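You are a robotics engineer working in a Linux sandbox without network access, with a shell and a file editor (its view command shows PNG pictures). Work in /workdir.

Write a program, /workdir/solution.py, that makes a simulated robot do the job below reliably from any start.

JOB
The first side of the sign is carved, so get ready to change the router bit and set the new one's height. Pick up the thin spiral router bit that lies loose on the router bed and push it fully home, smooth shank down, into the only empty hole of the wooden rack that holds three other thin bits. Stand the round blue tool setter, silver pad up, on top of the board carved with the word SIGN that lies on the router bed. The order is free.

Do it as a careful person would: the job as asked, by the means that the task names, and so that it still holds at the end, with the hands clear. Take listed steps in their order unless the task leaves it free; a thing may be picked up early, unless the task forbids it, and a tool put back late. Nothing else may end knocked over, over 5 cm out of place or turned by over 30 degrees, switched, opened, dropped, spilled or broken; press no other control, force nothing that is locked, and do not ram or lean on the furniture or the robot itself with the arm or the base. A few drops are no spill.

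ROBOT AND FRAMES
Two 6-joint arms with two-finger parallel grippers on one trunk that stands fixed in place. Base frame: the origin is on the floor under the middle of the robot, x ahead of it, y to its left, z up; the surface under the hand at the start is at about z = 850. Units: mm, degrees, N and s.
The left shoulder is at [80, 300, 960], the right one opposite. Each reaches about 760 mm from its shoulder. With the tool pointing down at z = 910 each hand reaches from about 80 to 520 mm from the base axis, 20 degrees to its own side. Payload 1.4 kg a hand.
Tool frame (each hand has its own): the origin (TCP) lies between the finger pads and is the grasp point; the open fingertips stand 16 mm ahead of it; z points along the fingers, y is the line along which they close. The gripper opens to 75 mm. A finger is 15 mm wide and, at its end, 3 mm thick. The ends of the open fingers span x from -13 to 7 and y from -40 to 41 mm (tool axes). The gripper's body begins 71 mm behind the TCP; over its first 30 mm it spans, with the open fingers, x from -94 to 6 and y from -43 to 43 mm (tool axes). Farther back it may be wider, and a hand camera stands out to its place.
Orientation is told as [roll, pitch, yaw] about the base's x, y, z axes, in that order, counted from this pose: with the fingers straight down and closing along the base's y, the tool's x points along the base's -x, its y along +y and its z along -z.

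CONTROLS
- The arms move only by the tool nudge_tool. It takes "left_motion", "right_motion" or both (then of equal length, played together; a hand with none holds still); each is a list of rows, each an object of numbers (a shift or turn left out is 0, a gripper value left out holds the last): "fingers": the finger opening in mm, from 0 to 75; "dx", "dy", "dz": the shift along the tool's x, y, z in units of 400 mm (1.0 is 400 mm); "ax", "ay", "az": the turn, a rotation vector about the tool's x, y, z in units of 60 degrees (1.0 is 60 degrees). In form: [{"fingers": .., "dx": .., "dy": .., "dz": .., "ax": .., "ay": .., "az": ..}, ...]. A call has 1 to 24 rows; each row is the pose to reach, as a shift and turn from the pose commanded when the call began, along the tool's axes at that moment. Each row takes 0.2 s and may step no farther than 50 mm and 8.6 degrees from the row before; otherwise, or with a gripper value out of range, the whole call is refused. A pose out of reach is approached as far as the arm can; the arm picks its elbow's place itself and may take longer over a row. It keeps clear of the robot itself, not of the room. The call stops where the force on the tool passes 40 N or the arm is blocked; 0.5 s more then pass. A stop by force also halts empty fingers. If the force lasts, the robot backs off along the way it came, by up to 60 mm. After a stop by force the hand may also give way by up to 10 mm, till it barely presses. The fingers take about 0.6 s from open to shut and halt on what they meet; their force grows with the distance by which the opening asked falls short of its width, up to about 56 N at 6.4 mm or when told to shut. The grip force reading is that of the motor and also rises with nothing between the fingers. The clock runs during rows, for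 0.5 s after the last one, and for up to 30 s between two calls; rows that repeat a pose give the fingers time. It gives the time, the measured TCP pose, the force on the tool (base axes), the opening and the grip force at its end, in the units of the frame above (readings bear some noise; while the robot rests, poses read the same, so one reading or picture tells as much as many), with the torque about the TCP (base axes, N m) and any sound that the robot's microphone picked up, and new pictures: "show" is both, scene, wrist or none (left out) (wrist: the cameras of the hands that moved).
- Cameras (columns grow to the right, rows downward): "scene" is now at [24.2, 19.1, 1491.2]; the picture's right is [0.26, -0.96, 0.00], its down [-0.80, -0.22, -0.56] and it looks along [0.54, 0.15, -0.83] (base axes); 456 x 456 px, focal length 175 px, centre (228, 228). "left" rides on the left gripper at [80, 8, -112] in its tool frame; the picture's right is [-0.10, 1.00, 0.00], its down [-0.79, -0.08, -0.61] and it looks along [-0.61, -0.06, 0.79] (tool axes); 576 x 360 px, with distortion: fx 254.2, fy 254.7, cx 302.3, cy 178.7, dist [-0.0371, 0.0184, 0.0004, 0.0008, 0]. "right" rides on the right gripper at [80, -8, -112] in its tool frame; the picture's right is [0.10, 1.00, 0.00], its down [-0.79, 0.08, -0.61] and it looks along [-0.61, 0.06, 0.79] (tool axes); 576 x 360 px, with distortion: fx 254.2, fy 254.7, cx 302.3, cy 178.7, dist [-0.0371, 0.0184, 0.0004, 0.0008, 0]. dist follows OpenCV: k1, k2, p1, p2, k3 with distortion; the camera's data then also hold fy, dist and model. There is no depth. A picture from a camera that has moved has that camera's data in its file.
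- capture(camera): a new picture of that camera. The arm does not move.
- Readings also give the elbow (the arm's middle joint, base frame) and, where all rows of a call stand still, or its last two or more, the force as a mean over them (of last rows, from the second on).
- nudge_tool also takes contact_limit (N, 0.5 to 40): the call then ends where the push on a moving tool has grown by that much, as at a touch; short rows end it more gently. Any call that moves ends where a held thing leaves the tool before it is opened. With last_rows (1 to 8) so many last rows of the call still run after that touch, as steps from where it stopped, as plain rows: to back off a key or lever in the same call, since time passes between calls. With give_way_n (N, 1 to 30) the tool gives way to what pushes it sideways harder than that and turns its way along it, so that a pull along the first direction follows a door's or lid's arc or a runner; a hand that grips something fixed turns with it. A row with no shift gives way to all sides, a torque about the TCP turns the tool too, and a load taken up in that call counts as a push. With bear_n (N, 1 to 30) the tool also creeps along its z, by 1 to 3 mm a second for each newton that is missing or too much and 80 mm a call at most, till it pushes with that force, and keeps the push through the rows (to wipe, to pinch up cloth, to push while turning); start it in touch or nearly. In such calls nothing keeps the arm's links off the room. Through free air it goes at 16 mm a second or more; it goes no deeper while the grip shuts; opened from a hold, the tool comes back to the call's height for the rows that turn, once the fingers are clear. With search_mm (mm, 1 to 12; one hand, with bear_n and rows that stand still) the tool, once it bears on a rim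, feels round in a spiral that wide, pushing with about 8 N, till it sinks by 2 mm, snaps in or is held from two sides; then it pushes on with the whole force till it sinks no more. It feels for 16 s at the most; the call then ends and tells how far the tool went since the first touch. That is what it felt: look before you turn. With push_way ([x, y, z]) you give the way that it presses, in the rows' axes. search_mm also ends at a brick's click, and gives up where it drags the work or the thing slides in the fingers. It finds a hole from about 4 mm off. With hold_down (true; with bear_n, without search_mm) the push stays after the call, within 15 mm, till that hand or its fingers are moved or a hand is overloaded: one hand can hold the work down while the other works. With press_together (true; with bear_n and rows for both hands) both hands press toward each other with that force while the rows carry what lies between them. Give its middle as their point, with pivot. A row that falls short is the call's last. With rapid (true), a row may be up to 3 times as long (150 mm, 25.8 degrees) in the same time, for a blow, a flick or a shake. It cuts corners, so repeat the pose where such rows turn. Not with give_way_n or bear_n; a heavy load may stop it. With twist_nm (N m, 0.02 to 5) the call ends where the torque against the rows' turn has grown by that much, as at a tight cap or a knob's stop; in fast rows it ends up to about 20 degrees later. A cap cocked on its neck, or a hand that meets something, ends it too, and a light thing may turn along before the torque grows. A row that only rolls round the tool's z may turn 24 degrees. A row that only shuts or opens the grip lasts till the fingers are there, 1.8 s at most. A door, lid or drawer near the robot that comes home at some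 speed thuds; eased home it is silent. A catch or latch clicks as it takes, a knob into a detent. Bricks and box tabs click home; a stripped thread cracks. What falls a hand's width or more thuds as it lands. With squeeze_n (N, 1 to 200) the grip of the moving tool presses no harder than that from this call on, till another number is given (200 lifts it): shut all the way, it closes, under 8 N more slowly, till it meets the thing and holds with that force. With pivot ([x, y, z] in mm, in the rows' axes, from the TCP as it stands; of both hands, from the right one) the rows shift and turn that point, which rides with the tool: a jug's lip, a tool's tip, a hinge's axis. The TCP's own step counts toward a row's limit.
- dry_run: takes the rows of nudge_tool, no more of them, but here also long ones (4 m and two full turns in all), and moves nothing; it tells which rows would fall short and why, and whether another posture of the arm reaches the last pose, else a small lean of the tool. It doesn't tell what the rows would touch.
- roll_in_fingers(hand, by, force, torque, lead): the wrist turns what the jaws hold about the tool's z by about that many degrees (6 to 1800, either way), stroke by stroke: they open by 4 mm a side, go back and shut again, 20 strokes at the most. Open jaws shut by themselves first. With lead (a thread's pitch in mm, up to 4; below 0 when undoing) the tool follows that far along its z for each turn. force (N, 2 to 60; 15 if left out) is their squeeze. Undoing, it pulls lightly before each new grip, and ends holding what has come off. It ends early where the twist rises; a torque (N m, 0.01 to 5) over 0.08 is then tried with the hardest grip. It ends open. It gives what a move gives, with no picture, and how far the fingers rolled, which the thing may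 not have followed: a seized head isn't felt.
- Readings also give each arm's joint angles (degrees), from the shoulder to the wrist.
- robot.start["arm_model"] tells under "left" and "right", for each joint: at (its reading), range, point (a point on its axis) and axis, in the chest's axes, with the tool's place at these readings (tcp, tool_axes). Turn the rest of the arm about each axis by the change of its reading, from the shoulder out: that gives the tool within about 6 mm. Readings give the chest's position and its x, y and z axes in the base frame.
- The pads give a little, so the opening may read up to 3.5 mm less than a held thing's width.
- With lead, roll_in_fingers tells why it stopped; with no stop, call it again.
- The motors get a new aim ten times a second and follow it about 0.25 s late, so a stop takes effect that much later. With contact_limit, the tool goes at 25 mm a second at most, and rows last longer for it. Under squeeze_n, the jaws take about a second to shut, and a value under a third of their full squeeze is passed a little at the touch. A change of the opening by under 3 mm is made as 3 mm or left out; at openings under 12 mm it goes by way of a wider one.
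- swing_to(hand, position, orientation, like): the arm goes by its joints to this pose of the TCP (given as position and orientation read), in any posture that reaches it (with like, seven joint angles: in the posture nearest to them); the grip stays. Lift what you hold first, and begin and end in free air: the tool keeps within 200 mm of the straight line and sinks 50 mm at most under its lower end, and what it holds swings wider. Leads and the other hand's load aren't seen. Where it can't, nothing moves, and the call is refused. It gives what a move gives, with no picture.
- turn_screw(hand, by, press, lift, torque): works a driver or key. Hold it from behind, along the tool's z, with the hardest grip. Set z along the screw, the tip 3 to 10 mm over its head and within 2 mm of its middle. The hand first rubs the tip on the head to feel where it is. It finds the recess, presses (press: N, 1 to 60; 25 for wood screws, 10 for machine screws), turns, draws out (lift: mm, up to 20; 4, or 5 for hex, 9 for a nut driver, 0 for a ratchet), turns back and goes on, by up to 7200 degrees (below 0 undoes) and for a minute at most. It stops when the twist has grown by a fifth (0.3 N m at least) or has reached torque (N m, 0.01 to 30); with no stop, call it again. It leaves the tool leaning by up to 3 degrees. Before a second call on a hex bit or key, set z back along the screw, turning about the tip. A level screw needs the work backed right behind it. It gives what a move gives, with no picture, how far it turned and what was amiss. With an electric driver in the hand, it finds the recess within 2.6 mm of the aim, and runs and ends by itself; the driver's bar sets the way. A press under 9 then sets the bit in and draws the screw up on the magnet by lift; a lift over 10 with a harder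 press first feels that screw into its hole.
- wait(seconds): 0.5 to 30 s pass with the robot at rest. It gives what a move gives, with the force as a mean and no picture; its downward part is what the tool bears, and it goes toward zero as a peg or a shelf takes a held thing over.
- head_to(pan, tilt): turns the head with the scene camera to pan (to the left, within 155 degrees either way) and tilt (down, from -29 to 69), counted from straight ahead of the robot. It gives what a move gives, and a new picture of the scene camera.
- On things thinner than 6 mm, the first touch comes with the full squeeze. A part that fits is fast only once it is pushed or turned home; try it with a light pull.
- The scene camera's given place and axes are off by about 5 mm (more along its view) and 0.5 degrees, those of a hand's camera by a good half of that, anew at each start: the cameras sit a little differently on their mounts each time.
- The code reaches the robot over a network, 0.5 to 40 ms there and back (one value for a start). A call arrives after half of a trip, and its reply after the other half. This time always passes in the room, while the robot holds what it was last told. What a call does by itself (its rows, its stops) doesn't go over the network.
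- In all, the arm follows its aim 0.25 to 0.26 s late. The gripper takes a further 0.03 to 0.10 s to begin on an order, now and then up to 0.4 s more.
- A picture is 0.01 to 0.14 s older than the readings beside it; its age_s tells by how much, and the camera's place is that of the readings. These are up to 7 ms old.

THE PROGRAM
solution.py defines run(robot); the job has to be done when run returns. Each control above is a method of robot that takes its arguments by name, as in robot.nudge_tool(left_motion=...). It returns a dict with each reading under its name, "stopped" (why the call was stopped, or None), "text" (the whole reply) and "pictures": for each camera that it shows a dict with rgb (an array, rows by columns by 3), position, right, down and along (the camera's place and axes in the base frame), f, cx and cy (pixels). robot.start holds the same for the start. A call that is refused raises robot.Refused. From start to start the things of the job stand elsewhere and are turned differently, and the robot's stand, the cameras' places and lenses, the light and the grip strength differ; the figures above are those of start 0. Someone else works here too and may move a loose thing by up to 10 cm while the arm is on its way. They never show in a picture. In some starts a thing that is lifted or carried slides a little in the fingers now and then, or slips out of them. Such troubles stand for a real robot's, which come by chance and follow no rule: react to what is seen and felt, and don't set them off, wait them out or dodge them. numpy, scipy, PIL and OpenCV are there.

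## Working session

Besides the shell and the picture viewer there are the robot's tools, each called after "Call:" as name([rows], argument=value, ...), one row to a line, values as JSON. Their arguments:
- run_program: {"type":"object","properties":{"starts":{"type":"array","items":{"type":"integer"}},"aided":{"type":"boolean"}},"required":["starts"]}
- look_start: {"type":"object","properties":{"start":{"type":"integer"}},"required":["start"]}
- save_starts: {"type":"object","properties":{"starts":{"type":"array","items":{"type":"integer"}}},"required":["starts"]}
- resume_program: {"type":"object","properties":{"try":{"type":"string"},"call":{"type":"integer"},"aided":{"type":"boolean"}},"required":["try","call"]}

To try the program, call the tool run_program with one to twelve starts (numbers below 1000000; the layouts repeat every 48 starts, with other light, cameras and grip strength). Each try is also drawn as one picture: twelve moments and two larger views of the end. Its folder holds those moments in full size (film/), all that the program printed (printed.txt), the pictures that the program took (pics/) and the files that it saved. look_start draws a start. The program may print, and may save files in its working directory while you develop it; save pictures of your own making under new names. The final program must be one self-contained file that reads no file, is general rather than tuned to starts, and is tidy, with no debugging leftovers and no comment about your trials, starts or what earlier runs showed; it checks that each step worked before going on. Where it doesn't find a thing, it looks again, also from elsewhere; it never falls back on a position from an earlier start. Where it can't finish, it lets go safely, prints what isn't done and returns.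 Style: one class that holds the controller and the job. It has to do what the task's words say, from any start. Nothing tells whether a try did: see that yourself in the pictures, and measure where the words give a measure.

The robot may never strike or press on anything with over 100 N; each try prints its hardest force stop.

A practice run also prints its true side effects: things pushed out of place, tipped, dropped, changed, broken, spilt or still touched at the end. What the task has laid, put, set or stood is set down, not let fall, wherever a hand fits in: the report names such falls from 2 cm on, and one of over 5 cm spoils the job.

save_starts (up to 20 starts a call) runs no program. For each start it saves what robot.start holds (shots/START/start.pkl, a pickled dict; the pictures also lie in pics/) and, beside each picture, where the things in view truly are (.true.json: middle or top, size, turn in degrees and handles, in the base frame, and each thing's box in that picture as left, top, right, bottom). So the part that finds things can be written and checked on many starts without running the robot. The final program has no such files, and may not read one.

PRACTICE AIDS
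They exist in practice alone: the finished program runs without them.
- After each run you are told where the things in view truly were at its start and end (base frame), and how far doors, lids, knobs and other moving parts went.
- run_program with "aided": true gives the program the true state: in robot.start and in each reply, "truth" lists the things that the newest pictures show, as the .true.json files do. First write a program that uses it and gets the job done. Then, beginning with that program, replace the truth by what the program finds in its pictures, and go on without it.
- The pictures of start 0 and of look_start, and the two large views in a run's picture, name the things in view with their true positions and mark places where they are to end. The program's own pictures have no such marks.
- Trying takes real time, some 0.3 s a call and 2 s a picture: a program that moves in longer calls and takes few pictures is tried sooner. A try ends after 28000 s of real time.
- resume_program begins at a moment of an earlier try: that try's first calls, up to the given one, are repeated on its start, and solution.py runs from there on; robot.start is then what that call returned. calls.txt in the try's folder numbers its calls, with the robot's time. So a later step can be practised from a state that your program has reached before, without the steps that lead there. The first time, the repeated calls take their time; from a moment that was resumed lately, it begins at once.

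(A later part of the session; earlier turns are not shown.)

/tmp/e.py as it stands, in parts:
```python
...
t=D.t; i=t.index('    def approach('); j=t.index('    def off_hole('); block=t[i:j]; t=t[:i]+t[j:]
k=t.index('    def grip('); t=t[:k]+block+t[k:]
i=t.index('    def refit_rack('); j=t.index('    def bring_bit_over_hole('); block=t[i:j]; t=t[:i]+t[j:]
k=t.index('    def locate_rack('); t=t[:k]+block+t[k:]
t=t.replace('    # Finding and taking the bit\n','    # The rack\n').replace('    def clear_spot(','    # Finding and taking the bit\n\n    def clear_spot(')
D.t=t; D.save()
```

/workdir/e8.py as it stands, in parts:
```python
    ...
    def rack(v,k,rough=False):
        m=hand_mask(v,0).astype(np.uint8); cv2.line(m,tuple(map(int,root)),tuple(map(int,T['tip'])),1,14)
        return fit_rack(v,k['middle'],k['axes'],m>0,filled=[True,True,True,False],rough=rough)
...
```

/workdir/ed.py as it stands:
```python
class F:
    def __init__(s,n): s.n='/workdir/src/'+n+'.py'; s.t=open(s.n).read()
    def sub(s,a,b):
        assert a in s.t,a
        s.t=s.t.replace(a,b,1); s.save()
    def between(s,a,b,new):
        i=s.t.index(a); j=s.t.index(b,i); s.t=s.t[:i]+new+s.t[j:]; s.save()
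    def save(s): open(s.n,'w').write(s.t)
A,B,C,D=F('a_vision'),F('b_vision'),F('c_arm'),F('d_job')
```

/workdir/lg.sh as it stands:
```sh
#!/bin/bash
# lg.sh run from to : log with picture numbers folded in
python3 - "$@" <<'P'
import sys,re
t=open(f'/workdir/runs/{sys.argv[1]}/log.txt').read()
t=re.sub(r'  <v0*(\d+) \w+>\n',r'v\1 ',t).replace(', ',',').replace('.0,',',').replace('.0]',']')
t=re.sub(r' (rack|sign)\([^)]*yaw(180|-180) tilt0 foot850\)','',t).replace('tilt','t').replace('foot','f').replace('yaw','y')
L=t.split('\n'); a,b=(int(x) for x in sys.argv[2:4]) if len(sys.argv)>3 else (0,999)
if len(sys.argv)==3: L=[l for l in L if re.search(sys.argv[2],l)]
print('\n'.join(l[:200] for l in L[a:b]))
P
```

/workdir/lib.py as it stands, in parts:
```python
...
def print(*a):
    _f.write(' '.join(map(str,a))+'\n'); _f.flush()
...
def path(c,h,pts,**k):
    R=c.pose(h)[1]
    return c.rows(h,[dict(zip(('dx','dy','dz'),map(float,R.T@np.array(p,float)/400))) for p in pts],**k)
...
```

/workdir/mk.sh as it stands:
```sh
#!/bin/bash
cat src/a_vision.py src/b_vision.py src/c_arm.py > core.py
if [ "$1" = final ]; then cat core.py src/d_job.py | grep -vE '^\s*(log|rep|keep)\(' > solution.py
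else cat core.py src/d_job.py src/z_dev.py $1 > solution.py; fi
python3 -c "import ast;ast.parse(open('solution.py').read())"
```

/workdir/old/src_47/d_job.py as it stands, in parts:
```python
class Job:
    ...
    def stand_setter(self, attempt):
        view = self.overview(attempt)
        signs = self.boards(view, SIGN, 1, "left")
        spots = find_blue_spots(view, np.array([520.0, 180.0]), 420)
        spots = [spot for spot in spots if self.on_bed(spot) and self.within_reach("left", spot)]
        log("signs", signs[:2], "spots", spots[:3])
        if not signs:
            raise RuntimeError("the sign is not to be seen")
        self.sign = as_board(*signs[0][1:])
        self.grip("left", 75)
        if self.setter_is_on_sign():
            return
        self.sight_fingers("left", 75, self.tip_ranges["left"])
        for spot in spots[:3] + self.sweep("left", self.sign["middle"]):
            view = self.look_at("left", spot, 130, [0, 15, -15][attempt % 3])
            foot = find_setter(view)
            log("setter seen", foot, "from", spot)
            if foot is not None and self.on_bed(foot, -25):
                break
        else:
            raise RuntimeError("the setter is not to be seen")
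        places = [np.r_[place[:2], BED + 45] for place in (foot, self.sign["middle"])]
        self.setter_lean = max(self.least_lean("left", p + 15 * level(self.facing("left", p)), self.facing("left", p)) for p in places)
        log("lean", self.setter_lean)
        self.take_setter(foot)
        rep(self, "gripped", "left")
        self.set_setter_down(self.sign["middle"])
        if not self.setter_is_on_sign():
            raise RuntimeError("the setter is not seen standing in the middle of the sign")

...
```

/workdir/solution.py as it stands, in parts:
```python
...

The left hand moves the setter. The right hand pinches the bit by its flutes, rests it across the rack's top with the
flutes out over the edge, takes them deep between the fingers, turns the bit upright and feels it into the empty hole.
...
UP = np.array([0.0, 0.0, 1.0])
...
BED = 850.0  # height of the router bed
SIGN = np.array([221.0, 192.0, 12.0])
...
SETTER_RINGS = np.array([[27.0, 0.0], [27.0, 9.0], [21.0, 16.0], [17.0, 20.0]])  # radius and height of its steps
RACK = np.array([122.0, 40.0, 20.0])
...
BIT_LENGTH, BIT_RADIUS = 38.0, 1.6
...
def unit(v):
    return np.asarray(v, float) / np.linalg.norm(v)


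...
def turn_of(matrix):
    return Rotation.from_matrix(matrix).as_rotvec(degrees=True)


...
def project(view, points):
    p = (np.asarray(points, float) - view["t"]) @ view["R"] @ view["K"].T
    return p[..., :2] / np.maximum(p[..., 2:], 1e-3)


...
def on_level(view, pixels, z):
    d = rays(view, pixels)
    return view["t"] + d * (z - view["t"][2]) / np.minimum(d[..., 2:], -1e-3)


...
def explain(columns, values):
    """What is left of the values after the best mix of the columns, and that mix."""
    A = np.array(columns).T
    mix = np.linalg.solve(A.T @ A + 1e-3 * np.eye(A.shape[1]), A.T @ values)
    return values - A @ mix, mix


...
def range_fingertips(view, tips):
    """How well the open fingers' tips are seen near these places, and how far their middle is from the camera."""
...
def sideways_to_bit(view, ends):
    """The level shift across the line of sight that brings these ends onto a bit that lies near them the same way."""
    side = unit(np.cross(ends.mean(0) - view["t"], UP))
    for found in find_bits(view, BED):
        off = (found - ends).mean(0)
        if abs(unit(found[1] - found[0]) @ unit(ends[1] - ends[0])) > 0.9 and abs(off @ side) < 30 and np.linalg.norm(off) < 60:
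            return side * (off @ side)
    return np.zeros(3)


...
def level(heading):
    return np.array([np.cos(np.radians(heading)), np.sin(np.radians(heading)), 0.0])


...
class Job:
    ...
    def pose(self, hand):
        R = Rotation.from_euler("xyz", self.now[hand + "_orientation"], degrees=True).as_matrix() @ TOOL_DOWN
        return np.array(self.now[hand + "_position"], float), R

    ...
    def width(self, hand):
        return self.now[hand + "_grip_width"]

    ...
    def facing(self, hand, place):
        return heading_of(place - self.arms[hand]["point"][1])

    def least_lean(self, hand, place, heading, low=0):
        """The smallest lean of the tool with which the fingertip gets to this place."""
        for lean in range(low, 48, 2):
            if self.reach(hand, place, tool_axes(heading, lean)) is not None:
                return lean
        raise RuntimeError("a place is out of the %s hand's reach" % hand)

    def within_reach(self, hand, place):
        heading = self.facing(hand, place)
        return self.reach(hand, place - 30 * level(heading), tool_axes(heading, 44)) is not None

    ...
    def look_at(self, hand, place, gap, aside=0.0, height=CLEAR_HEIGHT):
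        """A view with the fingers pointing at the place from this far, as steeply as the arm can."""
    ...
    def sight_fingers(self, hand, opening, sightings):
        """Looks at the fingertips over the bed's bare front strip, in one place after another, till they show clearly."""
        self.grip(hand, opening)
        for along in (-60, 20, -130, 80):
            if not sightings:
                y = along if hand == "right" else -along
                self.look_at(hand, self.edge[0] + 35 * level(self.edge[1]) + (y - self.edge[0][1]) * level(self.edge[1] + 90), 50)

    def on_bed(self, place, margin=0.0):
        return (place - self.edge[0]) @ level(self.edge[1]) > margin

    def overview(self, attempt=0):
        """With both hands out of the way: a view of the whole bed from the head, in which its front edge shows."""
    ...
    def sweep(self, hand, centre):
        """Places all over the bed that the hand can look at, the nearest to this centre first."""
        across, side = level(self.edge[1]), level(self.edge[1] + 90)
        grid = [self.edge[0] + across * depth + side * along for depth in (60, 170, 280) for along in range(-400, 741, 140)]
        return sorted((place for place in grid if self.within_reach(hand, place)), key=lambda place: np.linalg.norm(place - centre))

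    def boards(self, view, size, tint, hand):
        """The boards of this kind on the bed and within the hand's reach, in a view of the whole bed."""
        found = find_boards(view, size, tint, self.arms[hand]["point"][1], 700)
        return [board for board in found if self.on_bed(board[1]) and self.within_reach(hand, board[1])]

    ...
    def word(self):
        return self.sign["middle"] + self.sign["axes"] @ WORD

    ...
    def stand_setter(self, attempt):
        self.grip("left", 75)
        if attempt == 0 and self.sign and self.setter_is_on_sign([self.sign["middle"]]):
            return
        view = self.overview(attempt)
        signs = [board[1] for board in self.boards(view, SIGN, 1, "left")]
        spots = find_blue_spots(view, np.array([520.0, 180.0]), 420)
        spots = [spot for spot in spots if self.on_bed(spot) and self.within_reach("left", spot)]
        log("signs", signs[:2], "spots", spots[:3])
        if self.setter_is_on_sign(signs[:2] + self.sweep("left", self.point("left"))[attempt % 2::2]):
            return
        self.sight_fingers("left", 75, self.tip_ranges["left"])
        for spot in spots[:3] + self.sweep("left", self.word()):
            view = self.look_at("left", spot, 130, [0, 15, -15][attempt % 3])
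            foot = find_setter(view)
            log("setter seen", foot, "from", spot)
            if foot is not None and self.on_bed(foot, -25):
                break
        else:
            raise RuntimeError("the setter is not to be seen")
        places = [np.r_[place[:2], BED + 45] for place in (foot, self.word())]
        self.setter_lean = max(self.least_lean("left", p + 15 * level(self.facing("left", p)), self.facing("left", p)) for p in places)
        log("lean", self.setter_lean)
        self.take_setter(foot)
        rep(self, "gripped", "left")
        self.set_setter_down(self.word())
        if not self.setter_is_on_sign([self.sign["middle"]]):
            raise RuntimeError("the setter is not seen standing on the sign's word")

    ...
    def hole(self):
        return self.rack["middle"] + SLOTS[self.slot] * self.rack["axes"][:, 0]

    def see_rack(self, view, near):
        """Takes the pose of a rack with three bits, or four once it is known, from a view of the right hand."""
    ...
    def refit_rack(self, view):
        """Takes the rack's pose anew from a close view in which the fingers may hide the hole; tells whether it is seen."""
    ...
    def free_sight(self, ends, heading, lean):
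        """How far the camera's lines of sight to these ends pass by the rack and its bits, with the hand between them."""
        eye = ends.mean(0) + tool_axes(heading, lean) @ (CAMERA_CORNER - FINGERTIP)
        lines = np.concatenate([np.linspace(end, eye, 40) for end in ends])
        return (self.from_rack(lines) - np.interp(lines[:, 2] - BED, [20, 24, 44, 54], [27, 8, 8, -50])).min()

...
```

```bash
cd /workdir; for r in 48 25 12 33 40 44; do echo == $r; ./lg.sh 050_start$r 'OFFSET|checked|TROUBLE|behind|shoved|gap' | sed 's/range [0-9. ]*//; s/\] \[[^]]*\] w [0-9.]* /] /' | cut -c1-140 | sed -n '/OFFSET/,$p' | head -16; done
```

```text
== 48
OFFSET [543.1,340.4,859.6] 18
 [94s] checked ft [459,459.7,995.9]  setter(542,340,864 y85 t14 f848) sign(537,499,856 y-120 t0 f850)
TROUBLE the setter is not seen standing on the sign's word
 [107s] checked ft [467.8,462.8,992.9]  setter(542,340,864 y85 t14 f848) sign(537,499,856 y-120 t0 f850)
 [138s] behind ft [569.3,372.7,861.3]  setter(542,340,864 y85 t14 f848) sign(537,499,856 y-120 t0 f850)
gap 13.523 [-0.55,-0.84,0]
 [156s] shoved ft [536.4,323.8,867]  setter(518,319,858 y82 t0 f850) sign(537,498,856 y-120 t0 f850)
 [200s] checked ft [456.2,457.7,984.4]  setter(532,494,870 y106 t0 f862) sign(537,498,856 y-120 t0 f850)
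 [205s] checked ft [461.4,458.9,991.4]  setter(532,494,870 y106 t0 f862) sign(537,498,856 y-120 t0 f850)
== 25
OFFSET [427.2,327.6,857.5] 8
 [64s] checked ft [337,404.3,995.4]  setter(431,326,866 y153 t18 f846) sign(397,431,856 y-154 t0 f850)
TROUBLE the setter is not seen standing on the sign's word
 [77s] checked ft [325.9,386.2,996.6]  setter(431,326,866 y153 t18 f846) sign(397,431,856 y-154 t0 f850)
 [105s] behind ft [413.3,361.1,861.5]  setter(431,326,866 y153 t18 f846) sign(397,431,856 y-154 t0 f850)
gap 10.522 [0.41,-0.91,0]
 [124s] shoved ft [437.8,306.3,867.7]  setter(441,290,858 y141 t0 f850) sign(397,431,856 y-154 t0 f850)
 [171s] checked ft [338,404.2,996.5]  setter(392,440,870 y168 t0 f862) sign(397,431,856 y-154 t0 f850)
 [176s] checked ft [339.1,403.2,995.5]  setter(392,440,870 y168 t0 f862) sign(397,431,856 y-154 t0 f850)
== 12
OFFSET [497.9,199.8,858.7] 18
 [88s] checked ft [477.4,324.8,992.6]  setter(498,197,865 y157 t17 f847) sign(559,324,856 y-91 t0 f850)
TROUBLE the setter is not seen standing on the sign's word
 [101s] checked ft [474.2,318.4,991]  setter(498,197,865 y157 t17 f847) sign(559,324,856 y-91 t0 f850)
 [128s] behind ft [497,239.2,861.2]  setter(498,197,865 y157 t17 f847) sign(559,324,856 y-91 t0 f850)
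gap 12.278 [0.04,-1,0]
 [146s] shoved ft [499.6,181.1,868.4]  setter(496,166,858 y153 t0 f850) sign(559,324,856 y-91 t0 f850)
 [193s] checked ft [477.8,322.1,995.2]  setter(555,324,870 y172 t0 f862) sign(559,324,856 y-91 t0 f850)
 [197s] checked ft [477.1,325.8,991.4]  setter(555,324,870 y172 t0 f862) sign(559,324,856 y-91 t0 f850)
== 33
OFFSET [443.7,269.7,859.5] 18
TROUBLE the left arm stopped: stopped in row 6 (left hand): the held thing left the tool; the commanded pose is now the measured one
 [106s] checked ft [403.3,377.2,994.7]  setter(475,382,870 y166 t0 f862) sign(469,393,856 y16 t0 f850)
 [111s] checked ft [405.5,380.2,998.1]  setter(475,382,870 y166 t0 f862) sign(469,393,856 y16 t0 f850)
== 40
OFFSET [522.9,213.3,863.3] 8
 [87s] checked ft [425.2,332.1,999.7]  setter(521,211,867 y-137 t21 f848) sign(497,337,856 y-58 t0 f850)
TROUBLE the setter is not seen standing on the sign's word
 [99s] checked ft [436.8,328.9,995.8]  setter(521,211,867 y-137 t21 f848) sign(497,337,856 y-58 t0 f850)
 [126s] behind ft [506,243.4,862.8]  setter(523,208,866 y-140 t19 f848) sign(497,337,856 y-58 t0 f850)
gap 11.251 [0.52,-0.85,0]
 [145s] shoved ft [537.9,192.6,870]  setter(530,180,858 y-148 t0 f850) sign(497,337,856 y-58 t0 f850)
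 [192s] checked ft [424.5,331.2,1000.1]  setter(490,329,870 y-128 t0 f862) sign(497,337,856 y-58 t0 f850)
 [197s] checked ft [429.8,335.9,997.3]  setter(490,329,870 y-128 t0 f862) sign(497,337,856 y-58 t0 f850)
== 44
OFFSET [510.1,342.2,855.4] 8
 [75s] checked ft [473.1,446.7,988.2]  setter(513,341,866 y-163 t18 f850) sign(553,485,856 y-73 t0 f850)
TROUBLE the setter is not seen standing on the sign's word
 [88s] checked ft [479.3,457.8,991.2]  setter(513,341,866 y-163 t18 f850) sign(553,485,856 y-73 t0 f850)
 [114s] behind ft [505.5,380.9,858.1]  setter(513,341,866 y-163 t18 f850) sign(553,485,856 y-73 t0 f850)
gap 3.893 [0.27,-0.96,0]
 [133s] shoved ft [523,320.8,865]  setter(522,305,858 y-168 t0 f850) sign(553,485,856 y-73 t0 f850)
 [183s] checked ft [479.5,445,996.6]  setter(556,475,870 y-149 t0 f862) sign(553,485,856 y-73 t0 f850)
 [188s] checked ft [470.1,447.3,988.5]  setter(556,475,870 y-149 t0 f862) sign(553,485,856 y-73 t0 f850)
```

```bash
cd /workdir; rm -rf old/src_50; cp -r src old/src_50; ./mk.sh final; wc -l solution.py; awk 'length>125{print FILENAME":"FNR": "length": "$0}' solution.py; python3 -m pyflakes solution.py 2>&1 | head; grep -nE '\b(log|rep|keep)\(|truth|open\(|print' solution.py; python3 - <<'P'
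import ast,re,collections
src=open('/workdir/solution.py').read(); t=ast.parse(src)
names=[n.name for n in ast.walk(t) if isinstance(n,ast.FunctionDef)]+[x.id for n in t.body if isinstance(n,ast.Assign) for tg in n.targets for x in ast.walk(tg) if isinstance(x,ast.Name)]
print('unused',[n for n in names if len(re.findall(r'\b'+n+r'\b',src))<2])
for f in ast.walk(t):
    if isinstance(f,ast.FunctionDef):
        st={x.id for x in ast.walk(f) if isinstance(x,ast.Name) and isinstance(x.ctx,ast.Store)}|{a.arg for a in f.args.args}
        ld={x.id for x in ast.walk(f) if isinstance(x,ast.Name) and isinstance(x.ctx,ast.Load)}
        if st-ld-{'_','self'}: print(f.name,st-ld-{'_','self'})
P
```

```text
1381 solution.py
solution.py:357: 128:     """Fits the setter's outline to where the wood's colour ends: its foot, its axes, and the share of the outline that fits."""
solution.py:381: 127:     """The middle of the foot of a blue disc of the setter's shape with its grey pad up, level or leaning a little, or None."""
solution.py:396: 127:             pad = project(view, foot + np.array([8 * level(a) + SETTER_RINGS[-1, 1] * UP for a in range(0, 360, 30)]) @ axes.T)
solution.py:488: 135:         return np.r_[explain([np.ones(len(uv)), ramp[:, 0], ramp[:, 1], rod], chroma)[0], [0.02, 0.02, 0.05, 0.2] * (x - [0, 0, 0, 1])]
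solution.py:507: 129:         found = on_level(dict(view, R=tipped @ view["R"], t=touch + tipped @ (view["t"] - touch)), pixels, touch[2] + BIT_RADIUS)
solution.py:519: 128:         if abs(unit(found[1] - found[0]) @ unit(ends[1] - ends[0])) > 0.9 and abs(off @ side) < 30 and np.linalg.norm(off) < 60:
solution.py:683: 127:             if ahead is None or np.linalg.norm(ahead[0] - last[0]) > 30 or np.linalg.norm(turn_of(ahead[1] @ last[1].T)) > 7.5:
solution.py:780: 138:             score, distance = range_fingertips(view, fingertip + np.outer([-1, 1], self.pose(hand)[1][:, 1]) * (self.width(hand) + 3) / 2)
solution.py:804: 130:                 self.look_at(hand, self.edge[0] + 35 * level(self.edge[1]) + (y - self.edge[0][1]) * level(self.edge[1] + 90), 50)
solution.py:825: 132:         return sorted((place for place in grid if self.within_reach(hand, place)), key=lambda place: np.linalg.norm(place - centre))
solution.py:946: 135:         self.setter_lean = max(self.least_lean("left", p + 15 * level(self.facing("left", p)), self.facing("left", p)) for p in places)
solution.py:997: 143:             places = [board[1] for board in self.boards(self.overview(attempt), RACK, -1, "right")[:3]] if from_head else [self.rack["middle"]]
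solution.py:1075: 126:         """This view, then views of the bit's last place, of the rack's free end from both sides, and of the bed all round."""
solution.py:1160: 127:         """Lifts the bit by its flutes and gives its ends in the tool's axes, or else only lays it so that this can be done."""
solution.py:1165: 134:         cost = lambda lean, off, flip: lean + 1.5 * abs(off) + flip / 20 - 3 * min(10, self.free_sight(ends, axis + off + flip, lean))
solution.py:1166: 126:         for lean, off, flip in sorted(product(range(0, 49, 6), range(-45, 46, 15), (0, 180)), key=lambda grasp: cost(*grasp)):
solution.py:1262: 130:             if self.see_rack(view, self.rack["middle"]) and self.refit_rack(view) and np.linalg.norm(self.hole() - expected) < 40:
solution.py:1275: 128:         """By sight: how far a point of the bit is beside the hole if it is level with the rack's top, and how far over that."""
python3.13: No module named pyflakes
304:    layers = np.dstack([np.log(view["rgb"][..., 0] + view["rgb"][..., 1] + 10), view["wood"] & ~view["hidden"]])
453:    return float(np.log(ripple[0] / ripple[1]))
1372:            print("Not done: the spiral bit is not home in the rack (%s)." % trouble)
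1375:            print("Not done: the tool setter does not stand on the sign (%s)." % trouble)
unused ['__init__']
```

```bash
cd /workdir; python3 - <<'P'
import sys; sys.path.insert(0,'/workdir')
from ed import *
B.sub('''"""Fits the setter's outline to where the wood's colour ends: its foot, its axes, and the share of the outline that fits."""''','''"""Fits the setter's outline to where the wood's colour ends: its foot, its axes, and the share that fits."""''')
B.sub('''"""The middle of the foot of a blue disc of the setter's shape with its grey pad up, level or leaning a little, or None."""''','''"""The middle of the foot of a blue disc of the setter's shape, level or leaning, with its grey pad up; or None."""''')
B.sub('''            pad = project(view, foot + np.array([8 * level(a) + SETTER_RINGS[-1, 1] * UP for a in range(0, 360, 30)]) @ axes.T)
''','''            pad = project(view, [foot + axes @ (8 * level(a) + SETTER_RINGS[-1, 1] * UP) for a in range(0, 360, 30)])
''')
B.sub('''        return np.r_[explain([np.ones(len(uv)), ramp[:, 0], ramp[:, 1], rod], chroma)[0], [0.02, 0.02, 0.05, 0.2] * (x - [0, 0, 0, 1])]
''','''        left_over = explain([np.ones(len(uv)), ramp[:, 0], ramp[:, 1], rod], chroma)[0]
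        return np.r_[left_over, [0.02, 0.02, 0.05, 0.2] * (x - [0, 0, 0, 1])]
''')
B.sub('''        found = on_level(dict(view, R=tipped @ view["R"], t=touch + tipped @ (view["t"] - touch)), pixels, touch[2] + BIT_RADIUS)
''','''        pitched = dict(view, R=tipped @ view["R"], t=touch + tipped @ (view["t"] - touch))
        found = on_level(pitched, pixels, touch[2] + BIT_RADIUS)
''')
B.sub('''        off = (found - ends).mean(0)
        if abs(unit(found[1] - found[0]) @ unit(ends[1] - ends[0])) > 0.9 and abs(off @ side) < 30 and np.linalg.norm(off) < 60:
''','''        off, parallel = (found - ends).mean(0), abs(unit(found[1] - found[0]) @ unit(ends[1] - ends[0])) > 0.9
        if parallel and abs(off @ side) < 30 and np.linalg.norm(off) < 60:
''')
D.sub('''            if ahead is None or np.linalg.norm(ahead[0] - last[0]) > 30 or np.linalg.norm(turn_of(ahead[1] @ last[1].T)) > 7.5:
''','''            if (ahead is None or np.linalg.norm(ahead[0] - last[0]) > 30
                    or np.linalg.norm(turn_of(ahead[1] @ last[1].T)) > 7.5):
''')
D.sub('''            score, distance = range_fingertips(view, fingertip + np.outer([-1, 1], self.pose(hand)[1][:, 1]) * (self.width(hand) + 3) / 2)
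''','''            tips = fingertip + np.outer([-1, 1], self.pose(hand)[1][:, 1]) * (self.width(hand) + 3) / 2
            score, distance = range_fingertips(view, tips)
''')
D.sub('''                y = along if hand == "right" else -along
                self.look_at(hand, self.edge[0] + 35 * level(self.edge[1]) + (y - self.edge[0][1]) * level(self.edge[1] + 90), 50)
''','''                self.look_at(hand, self.behind_edge(35, along if hand == "right" else -along), 50)

    def behind_edge(self, depth, y):
        """The place on the bed this far behind its front edge, at about this y."""
        return self.edge[0] + depth * level(self.edge[1]) + (y - self.edge[0][1]) * level(self.edge[1] + 90)
''')
D.sub('''        across, side = level(self.edge[1]), level(self.edge[1] + 90)
        grid = [self.edge[0] + across * depth + side * along for depth in (60, 170, 280) for along in range(-400, 741, 140)]
        return sorted((place for place in grid if self.within_reach(hand, place)), key=lambda place: np.linalg.norm(place - centre))
''','''        grid = [self.behind_edge(depth, y) for depth in (60, 170, 280) for y in range(-500, 641, 140)]
        grid.sort(key=lambda place: np.linalg.norm(place - centre))
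        return [place for place in grid if self.within_reach(hand, place)]
''')
D.sub('''        across, side = level(self.edge[1]), level(self.edge[1] + 90)
        places = [self.edge[0] + across * depth + side * (y - self.edge[0][1]) for y in (-220, -160, -280, -100, -340)]
''','''        places = [self.behind_edge(depth, y) for y in (-220, -160, -280, -100, -340)]
''')
D.sub('''        places = [np.r_[place[:2], BED + 45] for place in (foot, self.word())]
        self.setter_lean = max(self.least_lean("left", p + 15 * level(self.facing("left", p)), self.facing("left", p)) for p in places)
''','''        ends = [(np.r_[place[:2], BED + 45], self.facing("left", place)) for place in (foot, self.word())]
        self.setter_lean = max(self.least_lean("left", place + 15 * level(heading), heading) for place, heading in ends)
''')
D.sub('''            places = [board[1] for board in self.boards(self.overview(attempt), RACK, -1, "right")[:3]] if from_head else [self.rack["middle"]]
''','''            places = self.boards(self.overview(attempt), RACK, -1, "right")[:3] if from_head else [self.rack["middle"]]
''')
D.sub('''        """The boards of this kind on the bed and within the hand's reach, in a view of the whole bed."""''','''        """The middles of the boards of this kind on the bed and within the hand's reach, in a view of the whole bed."""''')
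D.sub('''        return [board for board in found if self.on_bed(board[1]) and self.within_reach(hand, board[1])]''','''        return [middle for _, middle, _ in found if self.on_bed(middle) and self.within_reach(hand, middle)]''')
D.sub('''signs = [board[1] for board in self.boards(view, SIGN, 1, "left")]''','''signs = self.boards(view, SIGN, 1, "left")''')
D.sub('''"""This view, then views of the bit's last place, of the rack's free end from both sides, and of the bed all round."""''','''"""This view, then views of the bit's last place, of the rack's free end from both sides, and of all the bed."""''')
D.sub('''"""Lifts the bit by its flutes and gives its ends in the tool's axes, or else only lays it so that this can be done."""''','''"""Lifts the bit by its flutes and gives its ends in the tool's axes, or only lays it so that this can be done."""''')
D.sub('''        cost = lambda lean, off, flip: lean + 1.5 * abs(off) + flip / 20 - 3 * min(10, self.free_sight(ends, axis + off + flip, lean))
        for lean, off, flip in sorted(product(range(0, 49, 6), range(-45, 46, 15), (0, 180)), key=lambda grasp: cost(*grasp)):
''','''
        def cost(grasp):
            lean, off, flip = grasp
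            return lean + 1.5 * abs(off) + flip / 20 - 3 * min(10, self.free_sight(ends, axis + off + flip, lean))

        for lean, off, flip in sorted(product(range(0, 49, 6), range(-45, 46, 15), (0, 180)), key=cost):
''')
D.sub('''            if self.see_rack(view, self.rack["middle"]) and self.refit_rack(view) and np.linalg.norm(self.hole() - expected) < 40:
''','''            seen = self.see_rack(view, self.rack["middle"]) and self.refit_rack(view)
            if seen and np.linalg.norm(self.hole() - expected) < 40:
''')
D.sub('''"""By sight: how far a point of the bit is beside the hole if it is level with the rack's top, and how far over that."""''','''"""By sight: how far a point of the bit is beside the hole if level with the rack's top, and how far over that."""''')
A.sub('''The left hand moves the setter. The right''','''The left hand stands the setter on the raised word. The right''')
P
./mk.sh final; sed -n 1,12p solution.py; awk 'length>125' solution.py | wc -l; sed -n '/# The tool setter/,/# The rack/p' solution.py; sed -n '/# The whole job/,$p' solution.py
```

```text
"""Stands the tool setter on the carved sign and racks the loose spiral router bit.

The left hand stands the setter on the raised word. The right hand pinches the bit by its flutes, rests it across the rack's top with the
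flutes out over the edge, takes them deep between the fingers, turns the bit upright and feels it into the empty hole.

The arms are soft and their readings are off, so things are placed by sight against the fingertips, and heights are
found by touch. Units are mm and degrees, in the base frame unless said otherwise.
"""
from itertools import product

import cv2
import numpy as np
1
    # The tool setter

    def word(self):
        return self.sign["middle"] + self.sign["axes"] @ WORD

    def see_sign(self, near):
        """Takes the sign's pose from views of the left hand; gives the last of them and the sign's pose in it, or None."""
        for gap, aside in ((135, 0), (135, 0), (155, 12), (155, -12)):
            view = self.look_at("left", near - 55 * level(self.facing("left", near)), gap, aside, BED + 55)
            sign, fingertip = find_sign(view, near), self.point("left")
            if sign is None:
                break
            middle = fingertip + levelling(sign) @ (sign["middle"] - fingertip)
            if sign["frame"] > 0.62 and np.linalg.norm(middle - near) < 45:
                self.sign = as_board(middle, heading_of(sign["axes"][:, 0]))
                return view, sign
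            near = np.r_[middle[:2], near[2]]
            if not self.within_reach("left", near):
                break
        return None

    def setter_is_on_sign(self, places):
        """Looks for the sign at these places; tells whether the setter stands on its word, whose letters bear it level."""
        view, sign = next(filter(None, map(self.see_sign, places)), (None, None))
        if sign is None:
            raise RuntimeError("the sign is not to be seen")
        foot = find_setter(view)
        if foot is None:
            return False
        eye, off = (view["t"] - sign["middle"]) @ sign["axes"], (foot - sign["middle"]) @ sign["axes"]
        off = eye + (off - eye) * eye[2] / (eye[2] - off[2]) - WORD
        return bool(abs(off[0]) < 30 and abs(off[1]) < 14)

    def off_sign(self, place):
        """How far a place lies outside the sign's outline, and the way out from there."""
        local = ((place - self.sign["middle"]) @ self.sign["axes"])[:2]
        beyond = np.abs(local) - SIGN[:2] / 2
        out = unit(beyond if beyond.min() > 0 else beyond == beyond.max())
        return out @ beyond, self.sign["axes"][:, :2] @ (out * np.sign(local))

    def push_off_sign(self, foot, first):
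        """Pushes a setter that leans on the sign's edge, or leaves no room for a finger, away; gives about where to.

        The shut fingertips feel for the sign's top behind it. Far in they may land in the carving, so they rise more."""
        gap, way = self.off_sign(foot)
        if not self.on_bed(foot + 50 * way, 30):
            way = level(self.edge[1] + 90) * np.sign(way @ level(self.edge[1] + 90))
        start, stroke, heading = foot - 38 * way, 70 - max(gap, 10), self.facing("left", foot)
        leans = [self.least_lean("left", start + far * way + 40 * UP, heading, self.setter_lean) for far in (0, stroke + 10)]
        self.grip("left", 0)
        self.travel("left", start + 38 * UP, tool_axes(heading, max(leans)), foot[2] + 38)
        touch = self.press("left", -UP, 60, start)
        self.shift("left", 8 * UP)
        self.shove("left", touch + stroke * way + (7.0 if first and gap < 22 else 2.0) * UP, way)
        self.shift("left", 40 * UP - 8 * way, pace=10)
        self.grip("left", 75)
        return np.r_[(foot + (stroke - 15) * way)[:2], BED]

    def take_setter(self, foot):
        """Comes down round the setter until the fingers touch, centres them by sight and grips it by its rim."""
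        sure, pushes = False, 0
        for _ in range(9):
            heading = self.facing("left", foot)
            R = tool_axes(heading, self.least_lean("left", foot, heading, self.setter_lean))
            back = level(heading) * np.interp(self.setter_lean, [0, 15, 40], [6.5, 6.0, 2.0])
            self.travel("left", foot - back + 38 * UP, R, foot[2] + 38)
            seen = find_setter(self.look("left"))
            if seen is None:
                break
            if np.linalg.norm(seen - foot) > 12:
                foot, sure = seen, False
                continue
            if pushes < 3 and -10 < self.off_sign(seen)[0] < 42:
                foot, sure, pushes = self.push_off_sign(seen, pushes == 0), False, pushes + 1
                continue
            touch = self.press("left", -UP, 60, (foot if sure else seen) - back)
            foot, sure = find_setter(self.look("left"), 0.4), True
            if foot is None:
                break
            off = (foot - back - touch) @ turn(UP * heading)
            if abs(off[0]) < 4.5 and abs(off[1]) < 7 and off[2] > -11:
                self.setter_place = np.r_[foot[:2], touch[2]]
                self.grip("left", 0, "setter", squeeze_n=200)
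                return
        raise RuntimeError("the fingers didn't get round the setter")

    def set_setter_down(self, place):
        """Lowers the setter till it stands, the hand leaning as it did when it took it, and lets go."""
        heading, over = self.facing("left", place), place + 32 * UP
        self.travel("left", over, tool_axes(heading, self.least_lean("left", over, heading, self.setter_lean)), over[2])
        self.press("left", -UP, 70, place - 4 * level(heading))
        self.shift("left", 5 * UP)
        self.grip("left", 75)
        self.shift("left", 50 * UP, pace=10)

    def stand_setter(self, attempt):
        self.grip("left", 75)
        if attempt == 0 and self.sign and self.setter_is_on_sign([self.sign["middle"]]):
            return
        view = self.overview(attempt)
        signs = self.boards(view, SIGN, 1, "left")
        spots = find_blue_spots(view, np.array([520.0, 180.0]), 420)
        spots = [spot for spot in spots if self.on_bed(spot) and self.within_reach("left", spot)]
        if self.setter_is_on_sign(signs[:2] + self.sweep("left", self.point("left"))[attempt % 2::2]):
            return
        self.sight_fingers("left", 75, self.tip_ranges["left"])
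        for spot in spots[:3] + self.sweep("left", self.word()):
            view = self.look_at("left", spot, 130, [0, 15, -15][attempt % 3])
            foot = find_setter(view)
            if foot is not None and self.on_bed(foot, -25):
                break
        else:
            raise RuntimeError("the setter is not to be seen")
        ends = [(np.r_[place[:2], BED + 45], self.facing("left", place)) for place in (foot, self.word())]
        self.setter_lean = max(self.least_lean("left", place + 15 * level(heading), heading) for place, heading in ends)
        self.take_setter(foot)
        self.set_setter_down(self.word())
        if not self.setter_is_on_sign([self.sign["middle"]]):
            raise RuntimeError("the setter is not seen standing on the sign's word")

    # The rack
    # The whole job

    def let_go(self, hand):
        """Sets down what the hand still holds and lifts the hand clear."""
        if not self.holds(hand):
            if self.holding[hand] == "bit":
                self.bit_place = np.r_[self.point(hand)[:2], BED]
            self.holding[hand] = None
        elif self.holding[hand] == "setter":
            self.set_setter_down(self.setter_place)
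        else:
            self.shift(hand, 30 * UP, pace=4)
            self.lay_bit()
        self.rise(hand)

    def persist(self, step, hand, attempts):
        """Tries a step until it works; gives what went wrong last if it never does."""
        trouble = None
        for attempt in range(attempts):
            try:
                self.let_go(hand)
                step(attempt)
                return None
            except (RuntimeError, self.robot.Refused) as error:
                trouble = str(error)
        return trouble

    def run(self):
        self.persist(self.stand_setter, "left", 10)
        trouble = self.persist(self.rack_bit, "right", 8)
        if trouble:
            print("Not done: the spiral bit is not home in the rack (%s)." % trouble)
        trouble = self.persist(self.stand_setter, "left", 4)  # only looks, if the setter still stands there
        if trouble:
            print("Not done: the tool setter does not stand on the sign (%s)." % trouble)
        for hand in PARKING:
            self.persist(lambda attempt: self.rise(hand, BED + 140), hand, 3)


def run(robot):
    Job(robot).run()
```

```bash
cd /workdir; sed -n 1,20p src/a_vision.py; cat mk.sh; wc -l solution.py; awk 'length>120{print FILENAME": "FNR": "length}' src/*.py
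```

```text
"""Stands the tool setter on the carved sign and racks the loose spiral router bit.

The left hand stands the setter on the raised word. The right hand pinches the bit by its flutes, rests it across the rack's top with the
flutes out over the edge, takes them deep between the fingers, turns the bit upright and feels it into the empty hole.

The arms are soft and their readings are off, so things are placed by sight against the fingertips, and heights are
found by touch. Units are mm and degrees, in the base frame unless said otherwise.
"""
from itertools import product

import cv2
import numpy as np
from scipy.optimize import least_squares
from scipy.spatial.transform import Rotation
from scipy.special import ndtr

UP = np.array([0.0, 0.0, 1.0])

# The things of the job
BED = 850.0  # height of the router bed
#!/bin/bash
cat src/a_vision.py src/b_vision.py src/c_arm.py > core.py
if [ "$1" = final ]; then cat core.py src/d_job.py | grep -vE '^\s*(log|rep|keep)\(' > solution.py
else cat core.py src/d_job.py src/z_dev.py $1 > solution.py; fi
python3 -c "import ast;ast.parse(open('solution.py').read())"
1392 solution.py
src/a_vision.py: 3: 137
src/a_vision.py: 82: 122
src/a_vision.py: 134: 123
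src/a_vision.py: 235: 122
src/b_vision.py: 28: 124
src/b_vision.py: 64: 124
src/b_vision.py: 69: 123
src/b_vision.py: 81: 125
src/b_vision.py: 82: 123
src/b_vision.py: 105: 122
src/b_vision.py: 120: 121
src/b_vision.py: 227: 124
src/b_vision.py: 263: 121
src/c_arm.py: 24: 122
src/c_arm.py: 25: 124
src/d_job.py: 110: 121
src/d_job.py: 125: 124
src/d_job.py: 203: 125
src/d_job.py: 206: 124
src/d_job.py: 221: 122
src/d_job.py: 264: 123
src/d_job.py: 281: 123
src/d_job.py: 304: 121
src/d_job.py: 309: 125
src/d_job.py: 418: 124
src/d_job.py: 422: 132
src/d_job.py: 424: 121
src/d_job.py: 443: 124
src/d_job.py: 483: 123
src/d_job.py: 555: 122
src/d_job.py: 561: 121
src/d_job.py: 569: 121
src/d_job.py: 579: 124
src/d_job.py: 618: 122
src/d_job.py: 637: 121
src/d_job.py: 712: 125
src/d_job.py: 719: 124
src/d_job.py: 748: 122
src/x_deep.py: 22: 123
src/x_deep.py: 29: 123
src/x_near.py: 8: 144
src/x_peck.py: 7: 126
src/z_dev.py: 20: 145
src/z_dev.py: 25: 161
```

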